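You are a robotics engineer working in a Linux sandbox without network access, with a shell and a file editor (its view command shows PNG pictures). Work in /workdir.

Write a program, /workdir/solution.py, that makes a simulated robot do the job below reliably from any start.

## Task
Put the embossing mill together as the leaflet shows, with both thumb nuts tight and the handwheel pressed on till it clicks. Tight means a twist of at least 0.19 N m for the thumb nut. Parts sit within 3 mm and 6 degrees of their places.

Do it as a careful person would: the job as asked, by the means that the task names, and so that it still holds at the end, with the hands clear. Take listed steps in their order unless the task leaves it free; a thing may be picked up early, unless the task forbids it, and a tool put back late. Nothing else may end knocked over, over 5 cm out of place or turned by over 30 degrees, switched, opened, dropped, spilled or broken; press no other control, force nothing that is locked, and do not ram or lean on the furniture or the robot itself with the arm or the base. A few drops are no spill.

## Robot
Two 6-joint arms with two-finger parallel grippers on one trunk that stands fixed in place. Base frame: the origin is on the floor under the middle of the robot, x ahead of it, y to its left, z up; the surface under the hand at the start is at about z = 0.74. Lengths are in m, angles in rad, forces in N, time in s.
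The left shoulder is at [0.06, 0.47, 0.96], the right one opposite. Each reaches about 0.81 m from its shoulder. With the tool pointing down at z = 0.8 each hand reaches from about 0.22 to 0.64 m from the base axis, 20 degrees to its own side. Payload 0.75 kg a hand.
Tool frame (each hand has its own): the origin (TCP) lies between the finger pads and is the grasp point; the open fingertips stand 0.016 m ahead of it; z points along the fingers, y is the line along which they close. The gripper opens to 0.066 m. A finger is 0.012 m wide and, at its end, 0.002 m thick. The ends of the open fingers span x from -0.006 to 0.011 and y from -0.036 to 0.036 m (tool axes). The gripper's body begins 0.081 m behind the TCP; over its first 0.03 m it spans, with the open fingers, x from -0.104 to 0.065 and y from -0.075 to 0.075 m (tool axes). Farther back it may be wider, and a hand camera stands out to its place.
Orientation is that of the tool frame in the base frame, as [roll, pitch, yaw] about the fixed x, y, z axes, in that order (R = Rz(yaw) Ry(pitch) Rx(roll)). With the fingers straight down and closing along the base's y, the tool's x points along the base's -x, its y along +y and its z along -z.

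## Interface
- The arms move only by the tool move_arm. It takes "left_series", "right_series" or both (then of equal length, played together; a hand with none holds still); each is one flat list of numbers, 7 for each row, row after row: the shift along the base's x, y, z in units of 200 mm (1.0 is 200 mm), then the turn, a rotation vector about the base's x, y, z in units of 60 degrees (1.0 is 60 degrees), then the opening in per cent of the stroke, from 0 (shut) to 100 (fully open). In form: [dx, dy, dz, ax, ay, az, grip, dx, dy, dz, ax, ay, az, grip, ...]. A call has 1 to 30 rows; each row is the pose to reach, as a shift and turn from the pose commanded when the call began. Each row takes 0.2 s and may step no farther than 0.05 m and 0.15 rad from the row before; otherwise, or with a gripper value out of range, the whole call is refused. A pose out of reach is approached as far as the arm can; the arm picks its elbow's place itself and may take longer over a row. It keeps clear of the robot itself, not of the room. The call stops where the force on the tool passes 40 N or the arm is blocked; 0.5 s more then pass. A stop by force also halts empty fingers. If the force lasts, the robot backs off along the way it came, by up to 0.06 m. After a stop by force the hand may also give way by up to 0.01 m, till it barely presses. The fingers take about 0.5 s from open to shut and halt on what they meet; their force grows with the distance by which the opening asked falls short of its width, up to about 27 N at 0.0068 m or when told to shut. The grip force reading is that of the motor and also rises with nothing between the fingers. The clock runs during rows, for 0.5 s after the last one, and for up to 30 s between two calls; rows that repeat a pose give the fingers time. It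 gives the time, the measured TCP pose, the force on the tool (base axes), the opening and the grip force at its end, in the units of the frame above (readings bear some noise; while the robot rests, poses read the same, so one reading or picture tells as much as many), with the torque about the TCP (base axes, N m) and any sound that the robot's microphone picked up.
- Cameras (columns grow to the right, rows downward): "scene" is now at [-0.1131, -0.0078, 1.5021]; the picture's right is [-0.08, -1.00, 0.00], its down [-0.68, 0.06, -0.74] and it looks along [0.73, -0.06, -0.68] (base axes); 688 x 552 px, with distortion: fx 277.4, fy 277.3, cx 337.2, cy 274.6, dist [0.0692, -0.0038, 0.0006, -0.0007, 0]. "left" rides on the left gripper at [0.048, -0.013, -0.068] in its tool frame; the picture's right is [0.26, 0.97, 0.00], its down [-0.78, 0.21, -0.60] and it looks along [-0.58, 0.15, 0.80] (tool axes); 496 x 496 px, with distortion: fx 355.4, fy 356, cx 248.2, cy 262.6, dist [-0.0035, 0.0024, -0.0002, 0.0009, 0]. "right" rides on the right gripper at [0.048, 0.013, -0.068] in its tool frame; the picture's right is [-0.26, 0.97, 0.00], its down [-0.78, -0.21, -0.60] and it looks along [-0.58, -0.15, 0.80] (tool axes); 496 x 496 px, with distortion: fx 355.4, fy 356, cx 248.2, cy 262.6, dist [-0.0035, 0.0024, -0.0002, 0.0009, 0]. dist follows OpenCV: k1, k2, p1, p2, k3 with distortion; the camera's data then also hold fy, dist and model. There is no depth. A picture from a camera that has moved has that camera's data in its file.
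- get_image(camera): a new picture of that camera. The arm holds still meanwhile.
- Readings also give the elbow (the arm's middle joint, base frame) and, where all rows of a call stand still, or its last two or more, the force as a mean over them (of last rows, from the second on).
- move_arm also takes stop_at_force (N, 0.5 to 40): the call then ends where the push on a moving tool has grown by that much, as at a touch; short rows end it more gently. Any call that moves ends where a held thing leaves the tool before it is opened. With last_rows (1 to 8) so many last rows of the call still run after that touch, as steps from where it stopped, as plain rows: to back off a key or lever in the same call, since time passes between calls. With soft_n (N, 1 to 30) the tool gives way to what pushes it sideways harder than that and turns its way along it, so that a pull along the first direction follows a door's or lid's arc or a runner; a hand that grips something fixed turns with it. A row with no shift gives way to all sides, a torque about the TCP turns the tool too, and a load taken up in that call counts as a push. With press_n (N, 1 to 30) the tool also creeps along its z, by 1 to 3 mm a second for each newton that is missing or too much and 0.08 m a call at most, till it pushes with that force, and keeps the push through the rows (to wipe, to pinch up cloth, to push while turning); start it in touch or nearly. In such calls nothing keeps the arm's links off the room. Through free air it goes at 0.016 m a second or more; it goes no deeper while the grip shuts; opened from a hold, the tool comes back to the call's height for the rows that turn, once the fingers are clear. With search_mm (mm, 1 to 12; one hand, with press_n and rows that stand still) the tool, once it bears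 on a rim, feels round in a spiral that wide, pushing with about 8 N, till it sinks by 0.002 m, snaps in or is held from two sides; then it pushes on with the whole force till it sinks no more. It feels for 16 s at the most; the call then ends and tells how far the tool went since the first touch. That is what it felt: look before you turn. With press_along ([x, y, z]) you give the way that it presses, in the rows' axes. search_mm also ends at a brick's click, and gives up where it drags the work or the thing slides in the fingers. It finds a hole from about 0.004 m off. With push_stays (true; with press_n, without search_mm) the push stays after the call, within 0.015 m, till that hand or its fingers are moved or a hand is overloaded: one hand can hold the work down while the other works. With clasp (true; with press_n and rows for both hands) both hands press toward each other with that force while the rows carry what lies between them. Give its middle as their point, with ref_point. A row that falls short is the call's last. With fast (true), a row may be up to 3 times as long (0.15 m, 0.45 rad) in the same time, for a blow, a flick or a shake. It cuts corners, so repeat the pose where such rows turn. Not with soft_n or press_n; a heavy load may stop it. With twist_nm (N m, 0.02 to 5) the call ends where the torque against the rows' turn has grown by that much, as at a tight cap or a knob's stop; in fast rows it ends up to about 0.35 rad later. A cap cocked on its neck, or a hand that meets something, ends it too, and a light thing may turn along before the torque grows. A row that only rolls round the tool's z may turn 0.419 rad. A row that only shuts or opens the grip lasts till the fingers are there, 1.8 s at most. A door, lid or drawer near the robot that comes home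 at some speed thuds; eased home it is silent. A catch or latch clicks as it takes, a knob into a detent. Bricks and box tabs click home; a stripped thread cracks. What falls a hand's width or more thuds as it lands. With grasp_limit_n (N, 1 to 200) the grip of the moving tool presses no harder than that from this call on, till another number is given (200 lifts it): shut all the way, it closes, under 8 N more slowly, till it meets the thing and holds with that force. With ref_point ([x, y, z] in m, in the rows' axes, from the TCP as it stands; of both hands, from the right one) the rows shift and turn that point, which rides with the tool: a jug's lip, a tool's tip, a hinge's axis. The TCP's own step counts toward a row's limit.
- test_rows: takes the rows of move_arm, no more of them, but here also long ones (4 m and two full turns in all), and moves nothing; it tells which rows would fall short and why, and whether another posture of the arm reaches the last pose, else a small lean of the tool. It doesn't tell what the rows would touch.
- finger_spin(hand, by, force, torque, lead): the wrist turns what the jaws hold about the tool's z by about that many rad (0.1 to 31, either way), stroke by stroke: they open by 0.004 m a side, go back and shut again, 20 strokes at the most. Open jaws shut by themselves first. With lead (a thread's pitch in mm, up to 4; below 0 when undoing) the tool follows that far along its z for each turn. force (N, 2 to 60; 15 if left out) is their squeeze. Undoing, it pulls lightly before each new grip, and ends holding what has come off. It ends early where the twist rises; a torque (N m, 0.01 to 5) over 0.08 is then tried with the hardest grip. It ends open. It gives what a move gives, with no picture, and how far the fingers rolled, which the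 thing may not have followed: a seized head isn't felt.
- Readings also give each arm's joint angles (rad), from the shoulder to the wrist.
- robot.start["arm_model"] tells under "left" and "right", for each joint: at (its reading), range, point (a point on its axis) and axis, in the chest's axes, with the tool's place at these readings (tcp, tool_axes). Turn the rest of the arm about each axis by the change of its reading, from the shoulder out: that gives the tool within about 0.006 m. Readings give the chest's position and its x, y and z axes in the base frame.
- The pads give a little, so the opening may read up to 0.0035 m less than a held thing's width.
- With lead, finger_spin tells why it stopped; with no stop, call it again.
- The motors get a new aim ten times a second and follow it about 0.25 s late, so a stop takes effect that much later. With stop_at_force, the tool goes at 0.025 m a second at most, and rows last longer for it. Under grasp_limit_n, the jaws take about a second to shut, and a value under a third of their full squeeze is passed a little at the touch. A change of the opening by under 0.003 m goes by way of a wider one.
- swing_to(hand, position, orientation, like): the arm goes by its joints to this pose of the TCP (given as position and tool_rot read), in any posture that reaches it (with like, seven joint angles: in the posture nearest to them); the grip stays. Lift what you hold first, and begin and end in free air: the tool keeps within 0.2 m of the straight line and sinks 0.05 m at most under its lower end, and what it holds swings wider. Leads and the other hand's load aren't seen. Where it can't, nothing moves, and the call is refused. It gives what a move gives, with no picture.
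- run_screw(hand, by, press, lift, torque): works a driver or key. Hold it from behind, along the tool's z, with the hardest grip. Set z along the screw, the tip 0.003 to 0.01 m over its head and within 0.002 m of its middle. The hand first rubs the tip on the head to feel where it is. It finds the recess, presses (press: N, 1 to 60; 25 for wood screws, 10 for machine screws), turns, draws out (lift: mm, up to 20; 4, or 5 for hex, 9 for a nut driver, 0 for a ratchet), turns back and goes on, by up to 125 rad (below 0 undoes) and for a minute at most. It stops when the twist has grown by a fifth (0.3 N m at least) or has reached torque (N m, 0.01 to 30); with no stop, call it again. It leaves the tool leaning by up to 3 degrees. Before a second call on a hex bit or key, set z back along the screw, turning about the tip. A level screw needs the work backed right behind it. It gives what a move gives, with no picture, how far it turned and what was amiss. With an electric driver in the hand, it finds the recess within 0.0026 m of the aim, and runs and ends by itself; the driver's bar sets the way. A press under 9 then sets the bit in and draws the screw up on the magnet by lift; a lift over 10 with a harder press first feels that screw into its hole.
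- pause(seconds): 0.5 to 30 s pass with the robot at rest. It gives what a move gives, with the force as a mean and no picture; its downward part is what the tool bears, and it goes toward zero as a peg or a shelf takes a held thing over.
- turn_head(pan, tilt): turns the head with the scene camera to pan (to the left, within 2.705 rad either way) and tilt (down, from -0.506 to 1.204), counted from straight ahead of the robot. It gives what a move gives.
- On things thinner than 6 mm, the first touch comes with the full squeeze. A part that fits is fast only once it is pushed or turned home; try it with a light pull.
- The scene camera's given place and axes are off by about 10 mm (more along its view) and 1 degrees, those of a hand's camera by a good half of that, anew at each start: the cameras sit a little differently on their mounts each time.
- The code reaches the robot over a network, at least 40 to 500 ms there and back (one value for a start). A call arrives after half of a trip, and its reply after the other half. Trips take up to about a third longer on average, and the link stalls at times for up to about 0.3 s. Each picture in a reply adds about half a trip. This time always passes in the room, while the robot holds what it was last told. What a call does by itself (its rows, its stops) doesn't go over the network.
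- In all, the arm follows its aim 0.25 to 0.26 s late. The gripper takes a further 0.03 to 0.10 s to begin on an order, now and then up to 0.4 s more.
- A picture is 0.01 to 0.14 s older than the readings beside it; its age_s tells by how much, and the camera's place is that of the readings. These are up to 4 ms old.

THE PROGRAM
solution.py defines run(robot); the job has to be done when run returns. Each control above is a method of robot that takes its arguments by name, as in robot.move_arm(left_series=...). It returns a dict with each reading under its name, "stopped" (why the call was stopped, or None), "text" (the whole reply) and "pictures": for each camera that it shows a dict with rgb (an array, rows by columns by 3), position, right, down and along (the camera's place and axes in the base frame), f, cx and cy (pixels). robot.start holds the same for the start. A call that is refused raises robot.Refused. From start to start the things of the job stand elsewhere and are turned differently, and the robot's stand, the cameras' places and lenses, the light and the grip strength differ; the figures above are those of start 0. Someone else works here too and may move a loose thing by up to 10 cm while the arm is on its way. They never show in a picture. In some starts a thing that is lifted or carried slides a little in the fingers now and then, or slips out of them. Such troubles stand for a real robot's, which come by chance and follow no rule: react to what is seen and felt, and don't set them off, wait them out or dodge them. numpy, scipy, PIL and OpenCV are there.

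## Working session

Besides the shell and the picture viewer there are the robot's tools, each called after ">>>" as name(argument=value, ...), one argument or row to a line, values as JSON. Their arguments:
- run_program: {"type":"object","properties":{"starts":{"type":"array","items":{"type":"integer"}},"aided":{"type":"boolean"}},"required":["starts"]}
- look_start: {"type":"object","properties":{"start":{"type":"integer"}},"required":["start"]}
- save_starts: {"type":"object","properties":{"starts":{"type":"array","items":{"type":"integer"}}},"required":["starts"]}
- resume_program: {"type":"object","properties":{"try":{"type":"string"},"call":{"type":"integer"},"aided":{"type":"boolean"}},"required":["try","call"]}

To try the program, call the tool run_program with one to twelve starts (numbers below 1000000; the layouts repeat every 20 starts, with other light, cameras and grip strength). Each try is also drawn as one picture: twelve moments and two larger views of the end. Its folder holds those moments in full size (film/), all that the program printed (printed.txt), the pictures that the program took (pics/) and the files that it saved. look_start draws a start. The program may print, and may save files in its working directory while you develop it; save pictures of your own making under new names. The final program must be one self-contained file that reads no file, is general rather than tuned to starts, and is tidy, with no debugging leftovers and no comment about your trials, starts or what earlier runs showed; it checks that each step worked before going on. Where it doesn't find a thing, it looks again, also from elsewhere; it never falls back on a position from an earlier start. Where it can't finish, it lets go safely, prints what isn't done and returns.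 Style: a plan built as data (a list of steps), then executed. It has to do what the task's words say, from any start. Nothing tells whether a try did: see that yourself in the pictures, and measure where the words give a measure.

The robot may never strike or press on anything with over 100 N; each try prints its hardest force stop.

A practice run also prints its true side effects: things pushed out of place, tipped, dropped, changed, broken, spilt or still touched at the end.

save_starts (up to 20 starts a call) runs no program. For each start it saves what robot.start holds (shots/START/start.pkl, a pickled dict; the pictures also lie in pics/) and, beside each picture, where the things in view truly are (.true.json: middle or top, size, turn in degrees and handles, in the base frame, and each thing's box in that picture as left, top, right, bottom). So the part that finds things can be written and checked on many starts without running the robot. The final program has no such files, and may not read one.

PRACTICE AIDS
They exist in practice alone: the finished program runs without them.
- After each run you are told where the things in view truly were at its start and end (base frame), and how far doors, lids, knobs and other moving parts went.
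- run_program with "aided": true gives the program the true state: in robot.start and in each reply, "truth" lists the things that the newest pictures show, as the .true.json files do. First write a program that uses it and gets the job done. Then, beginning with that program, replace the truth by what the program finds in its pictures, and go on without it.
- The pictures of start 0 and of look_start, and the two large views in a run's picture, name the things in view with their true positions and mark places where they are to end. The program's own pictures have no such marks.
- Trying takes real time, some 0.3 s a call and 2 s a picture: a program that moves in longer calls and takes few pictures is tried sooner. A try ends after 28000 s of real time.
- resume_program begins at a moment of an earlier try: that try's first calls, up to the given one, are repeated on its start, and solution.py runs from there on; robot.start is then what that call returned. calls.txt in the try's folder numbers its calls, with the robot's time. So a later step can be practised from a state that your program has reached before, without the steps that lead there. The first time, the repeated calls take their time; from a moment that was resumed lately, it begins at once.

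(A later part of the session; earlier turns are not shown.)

View /workdir/pics/all_scene.png

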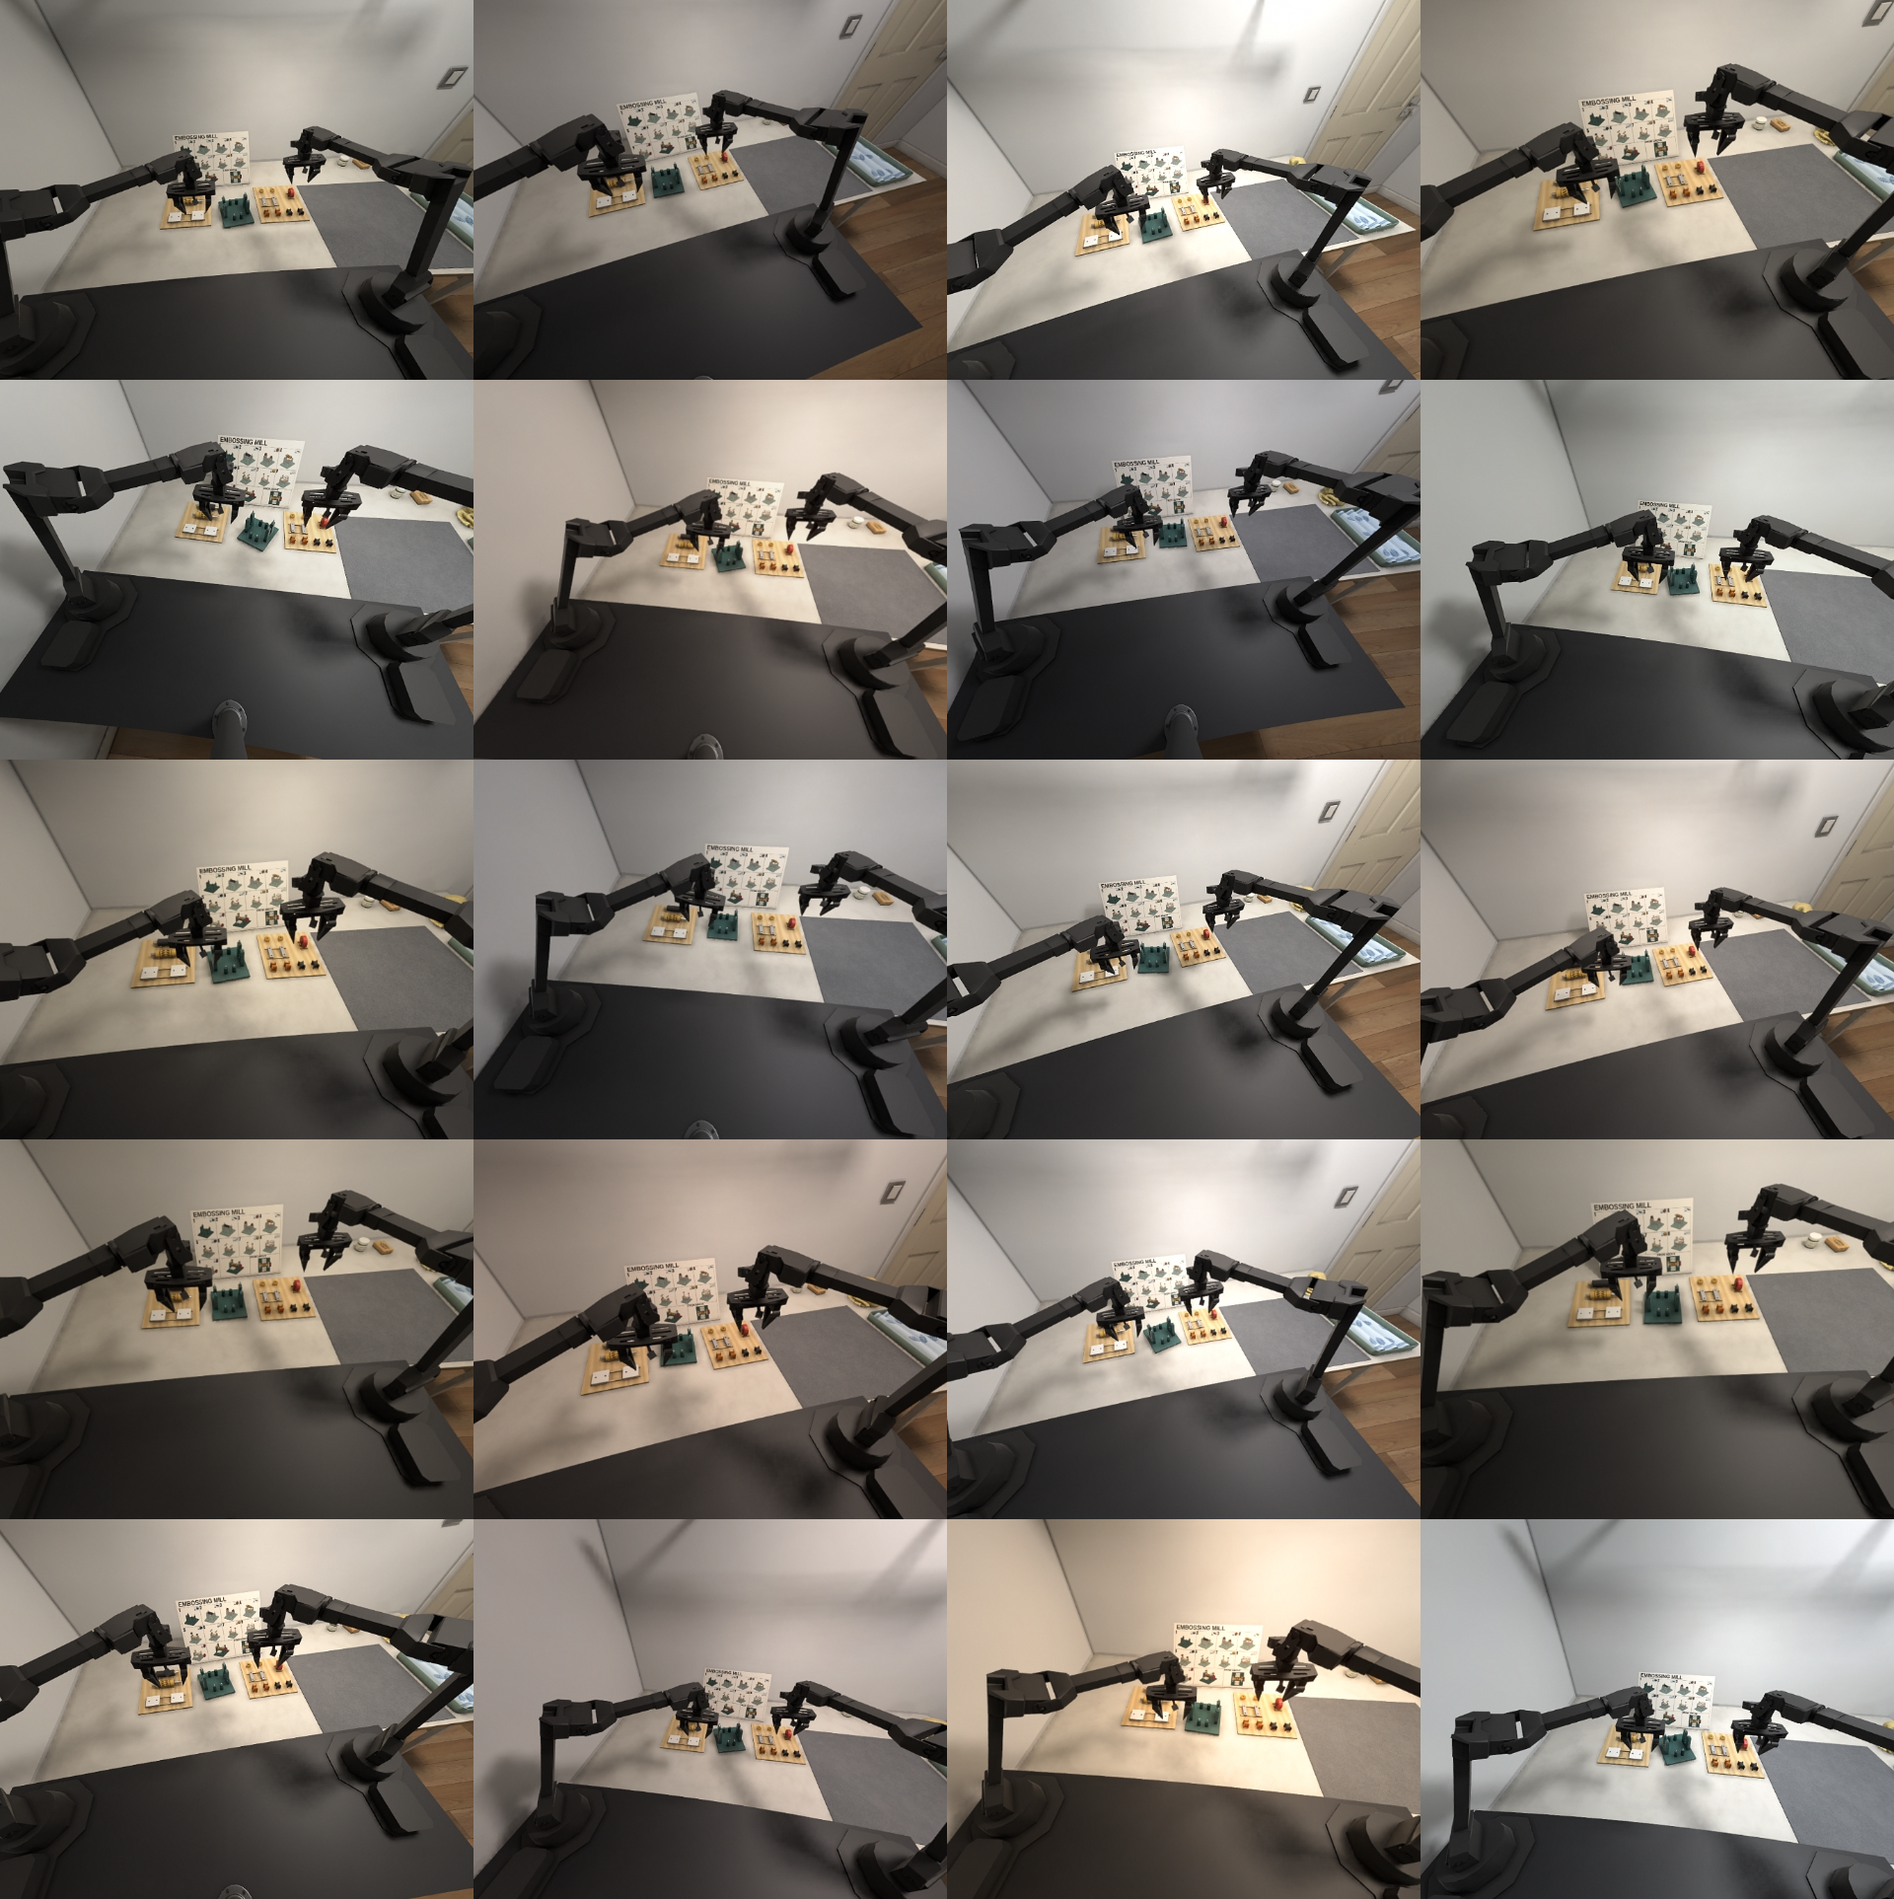

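```bash
cd /workdir; cat > base.py <<'E'
import numpy as np, cv2, pickle
from scipy.spatial.transform import Rotation as Rot
DOWN=np.array([[-1.,0,0],[0,1,0],[0,0,-1]])
def rz(d): return Rot.from_euler('z',d,degrees=True).as_matrix()
def ry(d): return Rot.from_euler('y',d,degrees=True).as_matrix()
def rx(d): return Rot.from_euler('x',d,degrees=True).as_matrix()
LOG=[]
class Bot:
    def __init__(s,robot):
        s.r=robot; s.last=robot.start
        s.cmd={h:s.pose(h) for h in('left','right')}
        s.grip={'left':100,'right':100}
    def pose(s,h):
        return np.array(s.last[h+'_position']),Rot.from_euler('xyz',s.last[h+'_tool_rot']).as_matrix()
    def move(s,h,p=None,R=None,grip=None,step=0.04,hold=0,**kw):
        p0,R0=s.cmd[h]
        p=p0 if p is None else np.array(p,float); R=R0 if R is None else R
        g=s.grip[h] if grip is None else grip
        d=p-p0; w=Rot.from_matrix(R@R0.T).as_rotvec()
        n=max(1,int(np.ceil(max(np.linalg.norm(d)/step,np.linalg.norm(w)/0.13))))
        rows=[]
        for i in list(range(1,n+1))+[n]*hold:
            rows+=list(d*i/n/0.2)+list(w*i/n/np.radians(60))+[g]
        s.last=s.r.move_arm(**{h+'_series':[float(x) for x in rows]},**kw)
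        s.cmd[h]=(p,R); s.grip[h]=g
        pm,Rm=s.pose(h)
        print(h,'cmd',np.round(p,4),'err mm',np.round((pm-p)*1e3,1),'deg',np.round(np.degrees(Rot.from_matrix(Rm@R.T).as_rotvec()),1),'F',s.last[h+'_contact_force'],'w',s.last[h+'_grip_width'],s.last['stopped'],list(s.last.get('pictures',{})))
        return s.last
    def shot(s,cam,tag=''):
        r=s.r.get_image(camera=cam)
        d={k:v for k,v in s.last.items() if k not in('pictures','text')}
        d.update({k:v for k,v in r.items() if k!='pictures'})
        d['pic']=r['pictures'][cam]; d['cam']=cam; d['tag']=tag
        LOG.append(d)
        return r
def dump():
    pickle.dump(LOG,open('log.pkl','wb'))
E
cat > ex1.py <<'E'
def run(robot):
    b=Bot(robot)
    r=b.move('left',[0.36,0.25,1.0],DOWN)
    print(r['text']); print(r.keys())
    r=b.shot('scene'); print(r['text']); print(r.keys())
    for y in (0.06,-0.05,-0.16):
        for z in (1.0,0.93):
            b.move('right',[0.66,y,z],ry(-35)@DOWN)
            b.shot('right','leaf')
    b.move('right',[0.53,-0.07,0.95],DOWN); b.shot('right','frame')
    b.move('right',[0.50,-0.07,0.90],DOWN); b.shot('right','frame')
    b.move('right',[0.55,-0.07,0.90],ry(20)@DOWN); b.shot('right','frame')
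    b.move('right',[0.53,-0.12,0.90],rz(60)@DOWN); b.shot('right','frame')
    dump()
E
cat base.py ex1.py > solution.py
```

```text
(no output)
```

>>> run_program(
  starts=[0],
  aided=true,
)

```text
start 0: the program ran to its end; ended at 21 s after 22 calls; force stops 0; side effects: none; picture: runs/003_start0/film.png
truly, at the start (base frame, m): mill frame middle [0.528, -0.072, 0.797], turned -82.0 degrees; rubber roller middle [0.676, 0.172, 0.764], turned -180.0 degrees; brass roller middle [0.606, 0.161, 0.764], turned -180.0 degrees; bronze bearing middle [0.495, -0.225, 0.762], turned -90.0 degrees; pressure block middle [0.495, -0.34, 0.76], turned -90.0 degrees; clamp bar middle [0.58, -0.23, 0.758], turned -90.0 degrees; feed table middle [0.509, 0.226, 0.758], turned -90.0 degrees; bronze bearing middle [0.495, -0.282, 0.762], turned -90.0 degrees; pressure block middle [0.495, -0.397, 0.76], turned -90.0 degrees; clamp bar middle [0.58, -0.285, 0.758], turned -90.0 degrees; feed table middle [0.509, 0.116, 0.758], turned -90.0 degrees; thumb nut middle [0.665, -0.232, 0.755], turned 90.0 degrees; thumb nut middle [0.665, -0.294, 0.755], turned 90.0 degrees; handwheel middle [0.619, -0.381, 0.774], turned 0.0 degrees; bearing board middle [0.58, -0.31, 0.749], turned -90.0 degrees; roller board middle [0.584, 0.171, 0.747], turned -90.0 degrees
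truly, at the end (base frame, m): mill frame middle [0.528, -0.072, 0.797], turned -82.0 degrees; rubber roller middle [0.676, 0.172, 0.764], turned -180.0 degrees; brass roller middle [0.606, 0.161, 0.764], turned -180.0 degrees; bronze bearing middle [0.495, -0.225, 0.762], turned -90.0 degrees; pressure block middle [0.495, -0.34, 0.76], turned -90.0 degrees; clamp bar middle [0.58, -0.23, 0.758], turned -90.0 degrees; feed table middle [0.509, 0.226, 0.758], turned -90.0 degrees; bronze bearing middle [0.495, -0.282, 0.762], turned -90.0 degrees; pressure block middle [0.495, -0.397, 0.76], turned -90.0 degrees; clamp bar middle [0.58, -0.285, 0.758], turned -90.0 degrees; feed table middle [0.509, 0.116, 0.758], turned -90.0 degrees; thumb nut middle [0.665, -0.232, 0.755], turned 90.0 degrees; thumb nut middle [0.665, -0.294, 0.755], turned 90.0 degrees; handwheel middle [0.619, -0.381, 0.774], turned 0.0 degrees; bearing board middle [0.58, -0.31, 0.749], turned -90.0 degrees; roller board middle [0.584, 0.171, 0.747], turned -90.0 degrees
62, 0.2496, 1.0005]
left_tool_rot: [3.138, -0.01, -3.136]
left_contact_force: [4.2, -2.8, 1.0]
left_wrist_torque: [0.07, 0.07, -0.03]
left_grip_width: 0.066
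left_grasp_force: 0.0
left_joint angles: [0.628, 0.072, 0.0, 1.682, 0.003, 1.398, 0.632]
left_elbow: [0.1246, 0.4213, 1.2573]
right_position: [0.4726, -0.329, 0.9908]
right_tool_rot: [-3.14, -0.016, -3.138]
right_contact_force: [0.0, -0.9, 0.1]
right_wrist_torque: [-0.01, -0.04, 0.02]
right_grip_width: 0.0663
right_grasp_force: 0.1
right_joint angles: [0.328, 0.286, 0.0, 1.421, 0.003, 1.452, 0.323]
right_elbow: [0.1948, -0.4234, 1.2295]
left joints allow a turn about the tool's z of: [3.665, -2.443]
chest position: [-0.0001, 0.0, 0.96]
chest axes: [[1.0, 0.0, 0.0], [0.0, 1.0, 0.0], [0.0, 0.0, 1.0]]
head pan, tilt: [-0.082, 0.745]
dict_keys(['stopped', 'text', 't', 'left_position', 'left_tool_rot', 'left_contact_force', 'left_wrist_torque', 'left_grip_width', 'left_grasp_force', 'left_joint angles', 'left_elbow', 'right_position', 'right_tool_rot', 'right_contact_force', 'right_wrist_torque', 'right_grip_width', 'right_grasp_force', 'right_joint angles', 'right_elbow', "left joints allow a turn about the tool's z of", 'chest position', 'chest axes', 'head pan, tilt', 'truth', 'pictures'])
taken
dict_keys(['stopped', 'text', 'taken', 'truth', 'pictures'])
right cmd [0.66 0.06 1.  ] err mm [ -91.3 -192.8   -9.4] deg [-0.4 18.1  0.4] F [-2.7, -1.3, 0.1] w 0.0663 None []
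right cmd [0.66 0.06 0.93] err mm [ -91.8 -192.5  -20. ] deg [-0.8 18.5  0.1] F [11.2, 8.5, -0.5] w 0.0663 None []
right cmd [ 0.66 -0.05  1.  ] err mm [ -88.4 -192.8  -15.8] deg [-0.6 18.1 -0.2] F [8.7, 3.9, 1.0] w 0.0663 None []
right cmd [ 0.66 -0.05  0.93] err mm [ -91.8 -192.6   -1.7] deg [ 0.2 17.2  0.3] F [0.7, -0.4, 1.8] w 0.0663 None []
right cmd [ 0.66 -0.16  1.  ] err mm [ -88.5 -192.5  -15.7] deg [-0.3 18.4 -0.1] F [5.3, 1.1, -0.2] w 0.0663 None []
right cmd [ 0.66 -0.16  0.93] err mm [ -90.3 -191.7    0.7] deg [ 0.3 17.1  0.1] F [0.6, 0.5, 2.0] w 0.0663 None []
right cmd [ 0.53 -0.07  0.95] err mm [ -93.  -191.8   -4.8] deg [-0.1 17.2  0.2] F [-6.1, -3.1, -1.4] w 0.0663 None []
right cmd [ 0.5  -0.07  0.9 ] err mm [ -93.  -192.6  -10.3] deg [-0.5 18.1  0.1] F [6.0, 3.7, -1.4] w 0.0663 None []
right cmd [ 0.55 -0.07  0.9 ] err mm [ -91.8 -192.2   -3.9] deg [-0.3 17.3 -0.1] F [-8.8, -2.2, -0.3] w 0.0663 None []
right cmd [ 0.53 -0.12  0.9 ] err mm [ -92.  -192.3   -8.7] deg [-14.7  10.3  -0.3] F [6.2, 2.5, -0.8] w 0.0663 None []
```

```bash
cd /workdir; ls -R runs/003_start0; cat runs/003_start0/calls.txt | cut -c1-200; python3 -c "
import cv2,numpy as np,glob
fs=sorted(glob.glob('runs/003_start0/pics/*right.png'))
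ims=[cv2.imread(f)[::-1,::-1] for f in fs][1:]
while len(ims)%4: ims.append(ims[0]*0)
cv2.imwrite('pics/m.png',np.vstack([np.hstack(ims[i*4:i*4+4]) for i in range(len(ims)//4)]))
"
```

```text
runs/003_start0:
calls.txt
film
film.png
log.pkl
pics
printed.txt
solution.py

runs/003_start0/film:
00_0s.png
01_0s.png
02_2s.png
03_2s.png
04_7s.png
05_7s.png
06_14s.png
07_14s.png
08_20s.png
09_20s.png
10_21s.png
11_21s.png

runs/003_start0/pics:
000_left.json
000_left.png
000_right.json
000_right.png
000_scene.json
000_scene.png
002_scene.json
002_scene.png
004_right.json
004_right.png
006_right.json
006_right.png
009_right.json
009_right.png
011_right.json
011_right.png
013_right.json
013_right.png
015_right.json
015_right.png
018_right.json
018_right.png
020_right.json
020_right.png
022_right.json
022_right.png
025_right.json
025_right.png
1 1.7 s move_arm
2 1.9 s get_image
3 4.0 s move_arm
4 4.3 s get_image
5 5.6 s move_arm
6 5.8 s get_image
7 7.4 s move_arm
8 7.6 s get_image
9 8.9 s move_arm
10 9.1 s get_image
11 10.7 s move_arm
12 10.9 s get_image
13 12.1 s move_arm
14 12.3 s get_image
15 14.2 s move_arm
16 14.4 s get_image
17 15.6 s move_arm
18 15.8 s get_image
19 17.4 s move_arm
20 17.6 s get_image
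21 20.2 s move_arm
22 20.4 s get_image
```

View /workdir/pics/m.png

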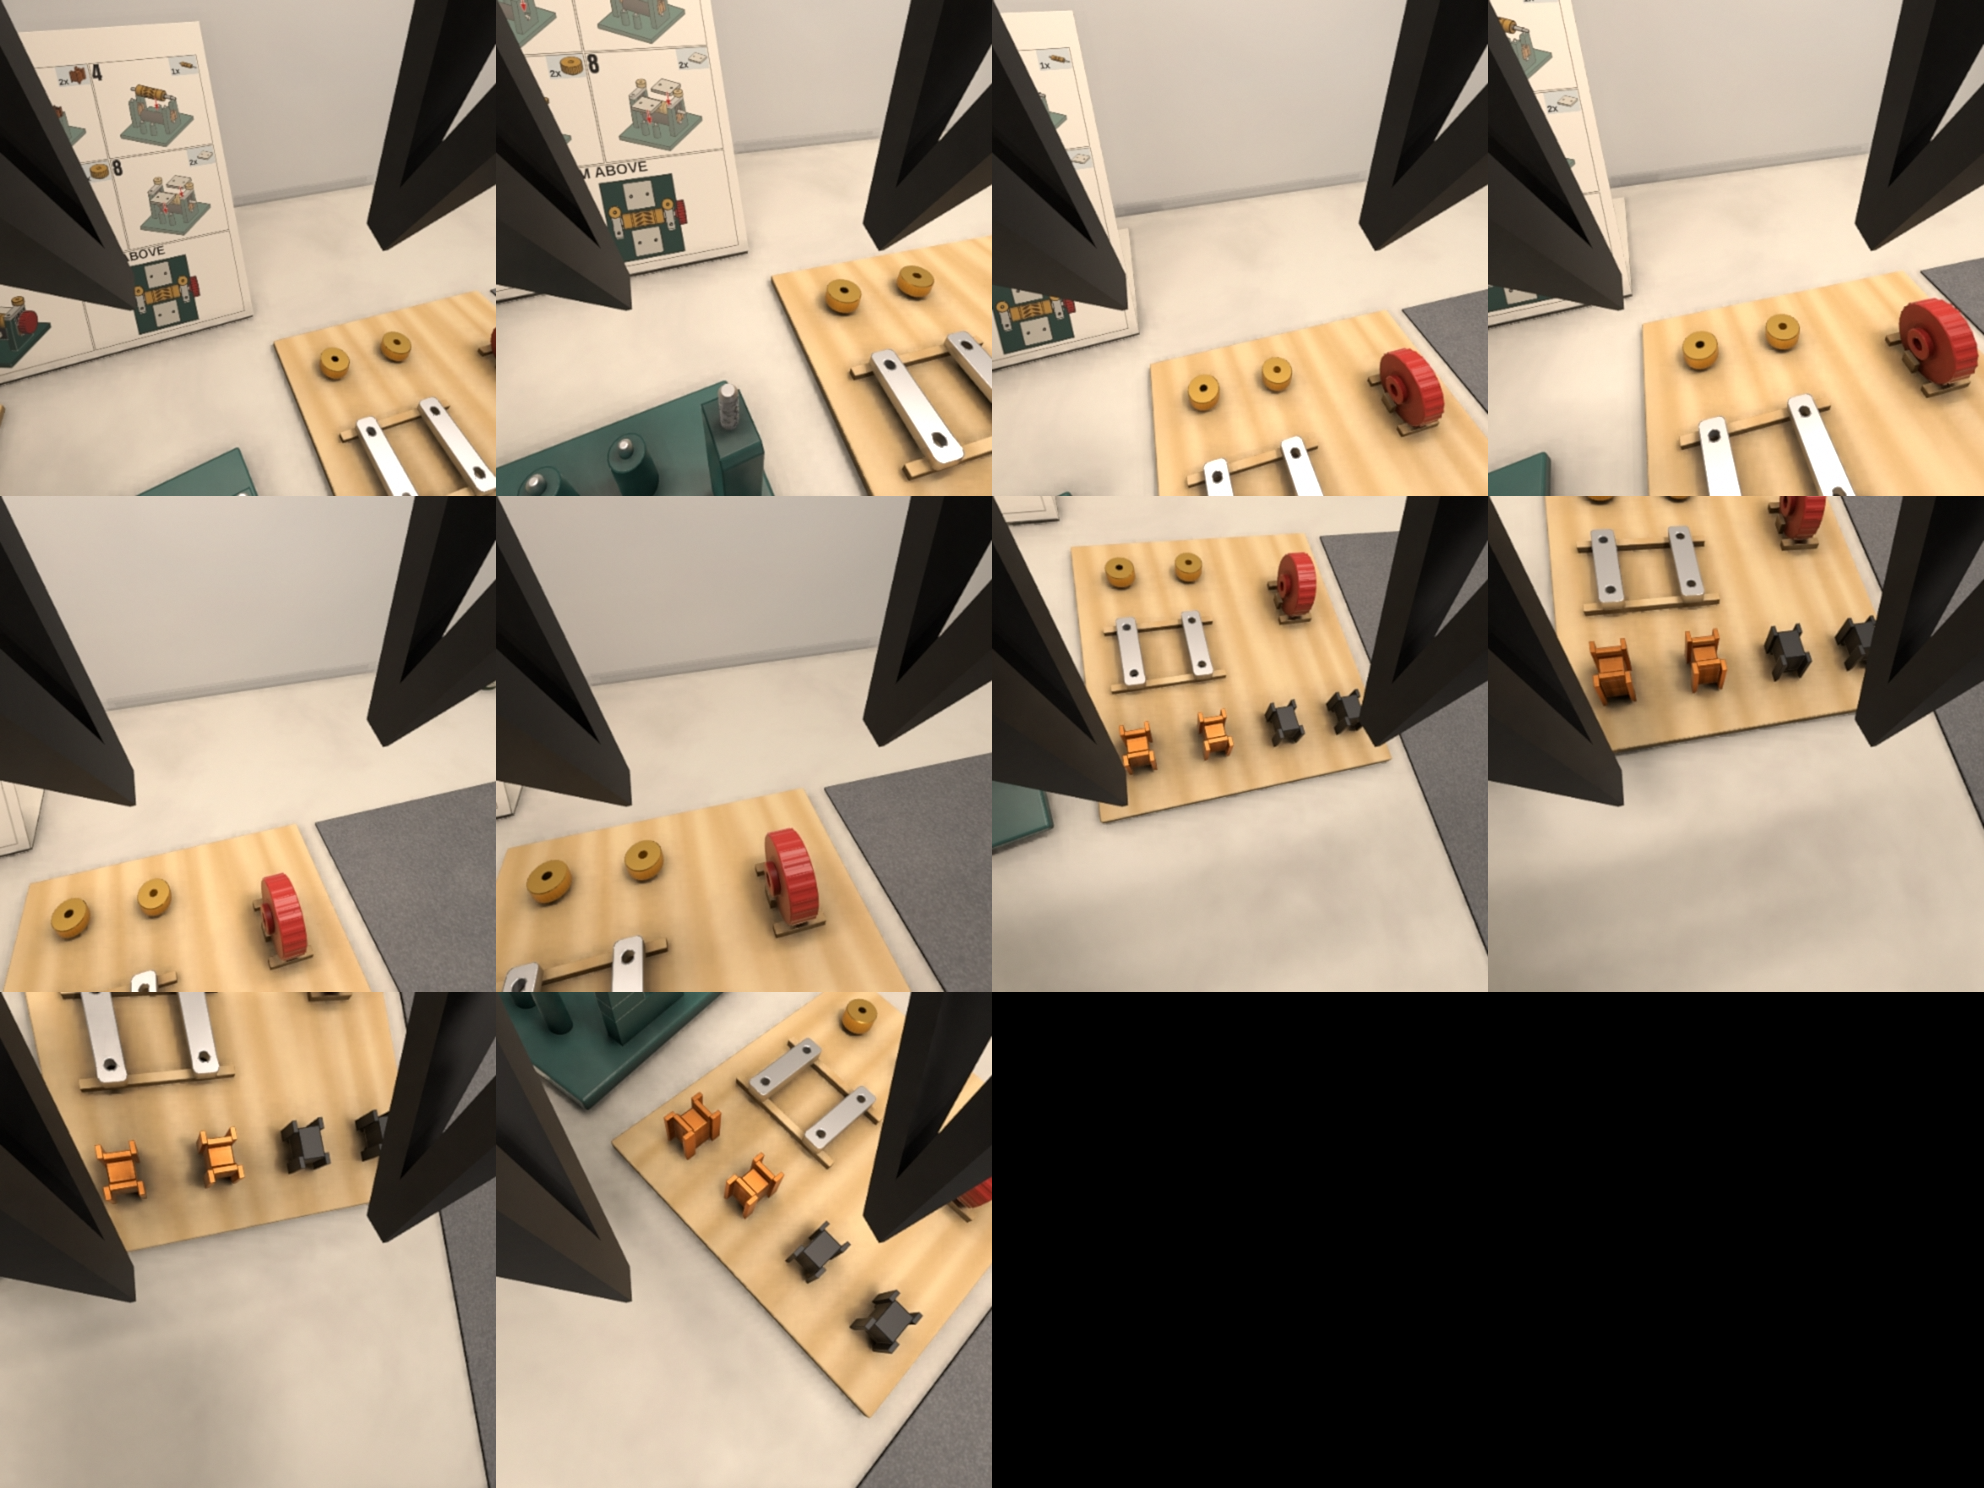

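```bash
cd /workdir; cat runs/003_start0/printed.txt | head -30; cat > kin0.py <<'E'
import pickle,numpy as np
from scipy.spatial.transform import Rotation as Rot
np.set_printoptions(precision=4,suppress=True,linewidth=160)
for s in (0,1,2):
  d=pickle.load(open(f'shots/{s}/start.pkl','rb'))
  for h in('left','right'):
    m=d['arm_model'][h]
    P=np.array(m['point']);A=np.array(m['axis']);q=np.array(m['at'])
    tcp=np.array(m['tcp']);R=np.array(m['tool_axes']).T
    # back to zero
    for i in range(6,-1,-1):
        if not A[i].any(): continue
        Q=Rot.from_rotvec(-A[i]/np.linalg.norm(A[i])*q[i]).as_matrix()
        tcp=P[i]+Q@(tcp-P[i]);R=Q@R
        for j in range(i+1,7): P[j]=P[i]+Q@(P[j]-P[i]);A[j]=Q@A[j]
    print(h,np.hstack([P,A]),tcp,R,sep='\n') if s==0 else print(tcp)
E
python3 kin0.py
```

```text
left cmd [0.36 0.25 1.  ] err mm [ 2.  -0.4  0.5] deg [0.2 0.6 0.3] F [4.2, -2.8, 1.0] w 0.066 None []
t: 1.7
left_position: [0.362, 0.2496, 1.0005]
left_tool_rot: [3.138, -0.01, -3.136]
left_contact_force: [4.2, -2.8, 1.0]
left_wrist_torque: [0.07, 0.07, -0.03]
left_grip_width: 0.066
left_grasp_force: 0.0
left_joint angles: [0.628, 0.072, 0.0, 1.682, 0.003, 1.398, 0.632]
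left_elbow: [0.1246, 0.4213, 1.2573]
right_position: [0.4726, -0.329, 0.9908]
right_tool_rot: [-3.14, -0.016, -3.138]
right_contact_force: [0.0, -0.9, 0.1]
right_wrist_torque: [-0.01, -0.04, 0.02]
right_grip_width: 0.0663
right_grasp_force: 0.1
right_joint angles: [0.328, 0.286, 0.0, 1.421, 0.003, 1.452, 0.323]
right_elbow: [0.1948, -0.4234, 1.2295]
left joints allow a turn about the tool's z of: [3.665, -2.443]
chest position: [-0.0001, 0.0, 0.96]
chest axes: [[1.0, 0.0, 0.0], [0.0, 1.0, 0.0], [0.0, 0.0, 1.0]]
head pan, tilt: [-0.082, 0.745]
dict_keys(['stopped', 'text', 't', 'left_position', 'left_tool_rot', 'left_contact_force', 'left_wrist_torque', 'left_grip_width', 'left_grasp_force', 'left_joint angles', 'left_elbow', 'right_position', 'right_tool_rot', 'right_contact_force', 'right_wrist_torque', 'right_grip_width', 'right_grasp_force', 'right_joint angles', 'right_elbow', "left joints allow a turn about the tool's z of", 'chest position', 'chest axes', 'head pan, tilt', 'truth', 'pictures'])
taken
dict_keys(['stopped', 'text', 'taken', 'truth', 'pictures'])
right cmd [0.66 0.06 1.  ] err mm [ -91.3 -192.8   -9.4] deg [-0.4 18.1  0.4] F [-2.7, -1.3, 0.1] w 0.0663 None []
right cmd [0.66 0.06 0.93] err mm [ -91.8 -192.5  -20. ] deg [-0.8 18.5  0.1] F [11.2, 8.5, -0.5] w 0.0663 None []
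right cmd [ 0.66 -0.05  1.  ] err mm [ -88.4 -192.8  -15.8] deg [-0.6 18.1 -0.2] F [8.7, 3.9, 1.0] w 0.0663 None []
right cmd [ 0.66 -0.05  0.93] err mm [ -91.8 -192.6   -1.7] deg [ 0.2 17.2  0.3] F [0.7, -0.4, 1.8] w 0.0663 None []
right cmd [ 0.66 -0.16  1.  ] err mm [ -88.5 -192.5  -15.7] deg [-0.3 18.4 -0.1] F [5.3, 1.1, -0.2] w 0.0663 None []
left
[[ 0.06    0.47   -0.048   0.      0.     -1.    ]
 [ 0.06    0.47   -0.      0.0001  1.      0.    ]
 [ 0.06    0.47   -0.      0.      0.      0.    ]
 [ 0.1196  0.47    0.2999  0.0001  1.      0.    ]
 [ 0.1196  0.47    0.5    -0.0002 -0.     -1.    ]
 [ 0.1195  0.47    0.6     0.0002  1.     -0.    ]
 [ 0.1196  0.4701  0.7048 -0.0001 -0.     -1.    ]]
[0.1195 0.47   0.7998]
[[ 1.      0.0011 -0.0007]
 [-0.001   1.      0.    ]
 [ 0.0007 -0.0001  1.    ]]
right
[[ 0.06   -0.47   -0.0481  0.      0.      1.    ]
 [ 0.06   -0.47    0.      0.      1.      0.    ]
 [ 0.06   -0.47    0.      0.      0.      0.    ]
 [ 0.1196 -0.47    0.3     0.      1.      0.    ]
 [ 0.1196 -0.47    0.5    -0.0001  0.0001  1.    ]
 [ 0.1196 -0.47    0.6     0.0001  1.     -0.0001]
 [ 0.1195 -0.47    0.7047 -0.0001  0.      1.    ]]
[ 0.1195 -0.47    0.7997]
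[[ 1.     -0.0007 -0.0009]
 [ 0.0008  1.      0.    ]
 [ 0.0009 -0.0001  1.    ]]
[0.1194 0.4701 0.7998]
[ 0.1194 -0.47    0.7997]
[0.1195 0.47   0.7998]
[ 0.1194 -0.47    0.7997]
```

```bash
cd /workdir; cat > base.py <<'E'
import numpy as np, cv2, pickle
from scipy.spatial.transform import Rotation as Rot
np.set_printoptions(precision=4,suppress=True,linewidth=160)
DOWN=np.array([[-1.,0,0],[0,1,0],[0,0,-1]])
def rz(d): return Rot.from_euler('z',d,degrees=True).as_matrix()
def ry(d): return Rot.from_euler('y',d,degrees=True).as_matrix()
def rx(d): return Rot.from_euler('x',d,degrees=True).as_matrix()
def unit(v): v=np.array(v,float); return v/np.linalg.norm(v)
SH={'left':np.array([0.06,0.47,0.96]),'right':np.array([0.06,-0.47,0.96])}
L1=np.hypot(0.0596,0.3);A1=np.arctan2(0.0596,0.3);L2=0.3;L3=0.1998
LIM=np.array([[-3.05433, 3.05433], [-1.81514, 1.22173], [0.03491, 3.10669], [-3.05433, 3.05433], [-1.8326, 2.19911], [-3.05433, 3.05433]])
def ik(h,p,R):
    w=np.array(p)-L3*R[:,2]-SH[h]; D=np.linalg.norm(w)
    if D>L1+L2-1e-4: return None
    q0=np.arctan2(w[1],w[0]); r=np.hypot(w[0],w[1])
    e=np.arccos((D*D-L1*L1-L2*L2)/(2*L1*L2))
    a=np.arctan2(r,w[2])-np.arctan2(L2*np.sin(e),L1+L2*np.cos(e))
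    q1=a-A1; q3=e+A1
    M=(rz(np.degrees(q0))@ry(np.degrees(q1+q3))).T@R
    q4,q5,q6=Rot.from_matrix(M).as_euler('ZYZ')
    if abs(q4)>np.pi/2+0.6: q4-=np.sign(q4)*np.pi; q5=-q5; q6-=np.sign(q6)*np.pi
    s=1 if h=='right' else -1
    return np.array([s*q0,q1,q3,s*q4,q5,s*q6])
def reach(h,p,R): return np.linalg.norm(np.array(p)-L3*R[:,2]-SH[h])
CAM={'left':(np.array([0.048,-0.013,-0.068]),np.array([[0.26,0.97,0],[-0.78,0.21,-0.60],[-0.58,0.15,0.80]]).T),
     'right':(np.array([0.048,0.013,-0.068]),np.array([[-0.26,0.97,0],[-0.78,-0.21,-0.60],[-0.58,-0.15,0.80]]).T)}
CAM={h:(p,Rot.from_matrix(R).as_matrix()) for h,(p,R) in CAM.items()}
def look_pose(h,c,t,rolls=range(-180,180,10),lift=8):
    z=unit(np.array(t)-c); best=None
    for r in rolls:
        x=unit(np.cross(z,[0.3,0,1.])); Rc=np.array([x,np.cross(z,x),z]).T@rz(r)@rx(-lift)
        R=Rc@CAM[h][1].T; p=np.array(c)-R@CAM[h][0]
        q=ik(h,p,R)
        if q is None or (q<LIM[:,0]+.1).any() or (q>LIM[:,1]-.1).any(): continue
        if p[2]<0.885 or (p-L3*R[:,2])[2]<0.92: continue
        cost=max(0,reach(h,p,R)-0.56)*50+abs(q[3])*.3+abs(q[5])*.1
        if best is None or cost<best[0]: best=(cost,p,R,q)
    return best
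LOG=[]
class Bot:
    def __init__(s,robot):
        s.r=robot; s.last=robot.start
        s.cmd={h:s.pose(h) for h in('left','right')}
        s.grip={'left':100,'right':100}
    def pose(s,h):
        return np.array(s.last[h+'_position']),Rot.from_euler('xyz',s.last[h+'_tool_rot']).as_matrix()
    def report(s,h):
        p,R=s.cmd[h]
        pm,Rm=s.pose(h)
        print(h,'cmd',np.round(p,4),'err mm',np.round((pm-p)*1e3,1),'deg',np.round(np.degrees(Rot.from_matrix(Rm@R.T).as_rotvec()),1),'F',s.last[h+'_contact_force'],'w',s.last[h+'_grip_width'],s.last['stopped'] or '',
          [l for l in s.last['text'].split('\n') if not l.startswith(('t:','left_','right_','chest','head','left joints','right joints'))])
    def swing(s,h,p,R):
        try:
            s.last=s.r.swing_to(hand=h,position=[float(x) for x in p],orientation=[float(x) for x in Rot.from_matrix(R).as_euler('xyz')])
        except s.r.Refused as e:
            print('refused',e); return False
        s.cmd[h]=(np.array(p),R); s.report(h); return True
    def move(s,h,p=None,R=None,grip=None,step=0.04,hold=0,**kw):
        p0,R0=s.cmd[h]
        p=p0 if p is None else np.array(p,float); R=R0 if R is None else R
        g=s.grip[h] if grip is None else grip
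        d=p-p0; w=Rot.from_matrix(R@R0.T).as_rotvec()
        n=max(1,int(np.ceil(max(np.linalg.norm(d)/step,np.linalg.norm(w)/0.13))))
        rows=[]
        for i in list(range(1,n+1))+[n]*hold:
            rows+=list(d*i/n/0.2)+list(w*i/n/np.radians(60))+[g]
        s.last=s.r.move_arm(**{h+'_series':[float(x) for x in rows]},**kw)
        s.cmd[h]=(p,R); s.grip[h]=g
        s.report(h)
        return s.last
    def shot(s,cam,tag=''):
        r=s.r.get_image(camera=cam)
        d={k:v for k,v in s.last.items() if k not in('pictures','text')}
        d.update({k:v for k,v in r.items() if k!='pictures'})
        d['pic']=r['pictures'][cam]; d['cam']=cam; d['tag']=tag
        LOG.append(d)
        return r
    def look(s,h,c,t,tag='',**kw):
        b=look_pose(h,np.array(c),t,**kw)
        if b is None: print('no pose',c,t); return
        if s.swing(h,b[1],b[2]): s.shot(h,tag)
def dump():
    pickle.dump(LOG,open('log.pkl','wb'))
E
cat > t.py <<'E'
from base import *
L=pickle.load(open('runs/003_start0/log.pkl','rb'))
for d in L[1:4]:
    print(d['right_joint angles'],ik('right',d['right_position'],Rot.from_euler('xyz',d['right_tool_rot']).as_matrix()))
print(L[0]['left_joint angles'],ik('left',L[0]['left_position'],Rot.from_euler('xyz',L[0]['left_tool_rot']).as_matrix()))
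p=L[0]['pic']
def ray(p,u,v):
    K=np.array([[p['f'],0,p['cx']],[0,p['fy'],p['cy']],[0,0,1]])
    n=cv2.undistortPoints(np.array([[[u,v]]],float),K,np.array(p['dist']))[0,0]
    return p['right']*n[0]+p['down']*n[1]+p['along']
def onz(p,u,v,z): d=ray(p,u,v); return p['position']+d*(z-p['position'][2])/d[2]
print(onz(p,362,268,0.74),onz(p,300,400,0.74),onz(p,300,405,0.833))
p=L[1]['pic']; print(onz(p,495-252,495-317,0.74))
p=L[2]['pic']; print(onz(p,495-252,495-252,0.74))
for h,c,t in [('right',(0.62,-0.12,0.98),(0.82,-0.08,0.9)),('right',(0.60,-0.05,0.98),(0.82,0,0.88)),('left',(0.62,0.12,0.98),(0.82,0.08,0.9))]:
    print(look_pose(h,np.array(c),t))
E
python3 t.py
```

```text
[0.644, 0.972, 0.0, 0.253, -0.18, 1.681, 0.593] [ 0.6434  0.9572  0.2817 -0.179   1.6647  0.5956]
[0.644, 0.855, 0.0, 0.75, -0.187, 1.316, 0.663] [ 0.6451  0.853   0.754  -0.187   1.3131  0.6661]
[0.468, 0.553, 0.0, 1.047, -0.147, 1.285, 0.492] [ 0.4681  0.5531  1.0464 -0.147   1.2848  0.4925]
[0.628, 0.072, 0.0, 1.682, 0.003, 1.398, 0.632] [0.6288 0.0717 1.6824 0.0031 1.3977 0.6339]
[ 0.7427 -0.1823  0.74  ] [0.2227 0.0647 0.74  ] [0.1704 0.0556 0.833 ]
[ 0.7548 -0.1641  0.74  ]
[ 0.7498 -0.1737  0.74  ]
(np.float64(0.24113006638382367), array([ 0.6943, -0.1115,  0.9411]), array([[-0.3764,  0.2862,  0.8812],
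       [ 0.6523, -0.5936,  0.4714],
       [ 0.6579,  0.7522,  0.0368]]), array([ 0.5232,  0.9224,  1.2104,  0.0566, -0.5996,  2.2416]))
(np.float64(0.23714222621598513), array([ 0.6731, -0.0413,  0.939 ]), array([[-0.432 ,  0.341 ,  0.8349],
       [ 0.7126, -0.4384,  0.5478],
       [ 0.5528,  0.8316, -0.0536]]), array([ 0.6211,  0.9605,  1.071 ,  0.1017, -0.4089,  2.0663]))
(np.float64(0.24113006638382367), array([0.6943, 0.1115, 0.9411]), array([[-0.3764, -0.2862,  0.8812],
       [-0.6523, -0.5936, -0.4714],
       [ 0.6579, -0.7522,  0.0368]]), array([ 0.5232,  0.9224,  1.2104,  0.0566, -0.5996,  2.2416]))
```

```bash
cd /workdir; cat > ex1.py <<'E'
def run(robot):
    b=Bot(robot)
    b.move('left',[0.36,0.30,1.05],DOWN)
    for y,z in ((-0.10,0.94),(-0.02,0.94),(-0.10,0.86),(-0.02,0.86),(-0.08,0.79)):
        b.look('right',(0.64,y-0.02,max(z+0.03,0.91)),(0.75+(z-0.74)*0.3,y,z),'leaf',lift=12)
    F=np.array([0.528,-0.072,0.80])
    for az,el,d in ((-135,45,.2),(180,45,.2),(-90,45,.2),(-135,80,.2),(-90,75,.17),(-45,60,.2),(-110,25,.22)):
        v=rz(az)@ry(-el)@np.array([1,0,0])
        b.look('right',F+d*v,F,'frame',lift=12)
    b.swing('right',[0.36,-0.30,1.05],DOWN)
    for y,z in ((0.12,0.94),(0.04,0.94),(0.12,0.86),(0.04,0.86),(0.08,0.79)):
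        b.look('left',(0.64,y+0.02,max(z+0.03,0.91)),(0.75+(z-0.74)*0.3,y,z),'leaf',lift=12)
    dump()
E
cat base.py ex1.py > solution.py
cat > mont.py <<'E'
import sys,pickle,cv2,numpy as np
def upright(p):
    # turn the picture by quarter turns so that the world's up points up
    u=np.array([p['right'][2],p['down'][2]])
    if abs(p['along'][2])>0.95: u=np.array([p['right'][0],p['down'][0]])
    k=int(np.round(np.arctan2(u[0],-u[1])/(np.pi/2)))%4
    return np.ascontiguousarray(np.rot90(p['rgb'],k)[:,:,::-1])
def mont(ims,out,cols=3,size=None):
    if size: ims=[cv2.resize(i,(size,size),interpolation=cv2.INTER_CUBIC if size>i.shape[0] else cv2.INTER_AREA) for i in ims]
    ims=list(ims)
    while len(ims)%cols: ims.append(ims[0]*0)
    cv2.imwrite(out,np.vstack([np.hstack(ims[i:i+cols]) for i in range(0,len(ims),cols)]))
if __name__=='__main__':
    L=pickle.load(open(sys.argv[1]+'/log.pkl','rb'))
    idx=eval(sys.argv[2]); cols=int(sys.argv[3]); size=int(sys.argv[4])
    ims=[]
    for i in idx:
        im=upright(L[i]['pic']); cv2.putText(im,f"{i} {L[i]['tag']}",(5,20),0,0.6,(0,0,255),2); ims.append(im)
    mont(ims,'pics/m.png',cols,size)
E
```

```text
(no output)
```

>>> run_program(
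  starts=[0],
  aided=true,
)

```text
start 0: the program ran to its end; ended at 39 s after 26 calls; force stops 0; side effects: none; picture: runs/004_start0/film.png
truly, at the start (base frame, m): mill frame middle [0.528, -0.072, 0.797], turned -82.0 degrees; rubber roller middle [0.676, 0.172, 0.764], turned -180.0 degrees; brass roller middle [0.606, 0.161, 0.764], turned -180.0 degrees; bronze bearing middle [0.495, -0.225, 0.762], turned -90.0 degrees; pressure block middle [0.495, -0.34, 0.76], turned -90.0 degrees; clamp bar middle [0.58, -0.23, 0.758], turned -90.0 degrees; feed table middle [0.509, 0.226, 0.758], turned -90.0 degrees; bronze bearing middle [0.495, -0.282, 0.762], turned -90.0 degrees; pressure block middle [0.495, -0.397, 0.76], turned -90.0 degrees; clamp bar middle [0.58, -0.285, 0.758], turned -90.0 degrees; feed table middle [0.509, 0.116, 0.758], turned -90.0 degrees; thumb nut middle [0.665, -0.232, 0.755], turned 90.0 degrees; thumb nut middle [0.665, -0.294, 0.755], turned 90.0 degrees; handwheel middle [0.619, -0.381, 0.774], turned 0.0 degrees; bearing board middle [0.58, -0.31, 0.749], turned -90.0 degrees; roller board middle [0.584, 0.171, 0.747], turned -90.0 degrees
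truly, at the end (base frame, m): mill frame middle [0.528, -0.072, 0.797], turned -82.0 degrees; rubber roller middle [0.676, 0.172, 0.764], turned -180.0 degrees; brass roller middle [0.606, 0.161, 0.764], turned -180.0 degrees; bronze bearing middle [0.495, -0.225, 0.762], turned -90.0 degrees; pressure block middle [0.495, -0.34, 0.76], turned -90.0 degrees; clamp bar middle [0.58, -0.23, 0.758], turned -90.0 degrees; feed table middle [0.509, 0.226, 0.758], turned -90.0 degrees; bronze bearing middle [0.495, -0.282, 0.762], turned -90.0 degrees; pressure block middle [0.495, -0.397, 0.76], turned -90.0 degrees; clamp bar middle [0.58, -0.285, 0.758], turned -90.0 degrees; feed table middle [0.509, 0.116, 0.758], turned -90.0 degrees; thumb nut middle [0.665, -0.232, 0.755], turned 90.0 degrees; thumb nut middle [0.665, -0.294, 0.755], turned 90.0 degrees; handwheel middle [0.619, -0.381, 0.774], turned 0.0 degrees; leaflet middle [0.836, 0.033, 0.873], turned -87.0 degrees; roller board middle [0.584, 0.171, 0.747], turned -90.0 degrees
left cmd [0.36 0.3  1.05] err mm [ 4.9 -1.3  1. ] deg [-0.1  0.3  0.2] F [4.2, -2.2, 1.0] w 0.066  []
right cmd [ 0.7208 -0.1246  0.9467] err mm [ -1.4  -2.1 -15.4] deg [-0.9  1.8 -0.1] F [-6.3, -2.9, 1.9] w 0.0663  []
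right cmd [ 0.722  -0.0468  0.952 ] err mm [ -3.6   2.  -16.7] deg [-0.6  1.4  0.5] F [-10.1, -4.4, 0.9] w 0.0663  []
right cmd [ 0.7212 -0.1251  0.888 ] err mm [ -3.2  -2.  -33.1] deg [-1.   2.4 -0.1] F [5.6, 0.7, -5.9] w 0.0663  []
no pose (0.64, -0.04, 0.91) (0.786, -0.02, 0.86)
no pose (0.64, -0.1, 0.91) (0.765, -0.08, 0.79)
right cmd [ 0.4766 -0.1214  0.8948] err mm [ -1.4  -1.5 -18.5] deg [-0.9  1.6 -0.3] F [5.2, 4.3, -1.6] w 0.0663  []
right cmd [ 0.4568 -0.0724  0.8949] err mm [-2.9 -3.6 -9.3] deg [-0.7  1.   0.2] F [-3.8, -5.8, -0.3] w 0.0663  []
right cmd [ 0.5292 -0.1432  0.8949] err mm [ -3.6  -2.7 -10.1] deg [-0.9  1.1 -0.3] F [-7.9, -4.1, -0.7] w 0.0663  []
right cmd [ 0.5179 -0.1025  0.9142] err mm [ -1.2  -2.9 -23.2] deg [-1.4  1.9 -0. ] F [8.3, 4.4, -0.7] w 0.0663  []
right cmd [ 0.5136 -0.0864  0.8867] err mm [-1.5 -2.2 -8.4] deg [-0.4  0.9 -0.4] F [1.3, 0.9, 1.3] w 0.0663  []
right cmd [ 0.5545 -0.1199  0.9052] err mm [ -3.6  -1.5 -10.4] deg [-1.   0.8  0.5] F [-8.1, -4.2, -1.2] w 0.0663  []
no pose [ 0.4598 -0.2594  0.893 ] [ 0.528 -0.072  0.8  ]
right cmd [ 0.36 -0.3   1.05] err mm [ 2.5  0.7 -7.3] deg [-0.4  0.9 -0.3] F [3.7, 1.7, 1.8] w 0.0663  []
left cmd [0.7208 0.1446 0.9467] err mm [ -2.7  -0.9 -14.7] deg [0.8 1.7 0. ] F [-5.6, 2.1, 2.0] w 0.066  []
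left cmd [0.722  0.0668 0.952 ] err mm [ -3.3  -2.6 -14.5] deg [ 0.5  1.3 -0.3] F [-7.7, 5.4, 2.1] w 0.066  []
left cmd [0.7212 0.1451 0.888 ] err mm [ -4.    1.  -32.8] deg [ 1.4  2.3 -0.1] F [3.8, -1.5, -5.1] w 0.066  []
no pose (0.64, 0.06, 0.91) (0.786, 0.04, 0.86)
no pose (0.64, 0.1, 0.91) (0.765, 0.08, 0.79)
```

```bash
cd /workdir; python3 mont.py runs/004_start0 "[9,10,11,1,0,2]" 3 640
```

```text
(no output)
```

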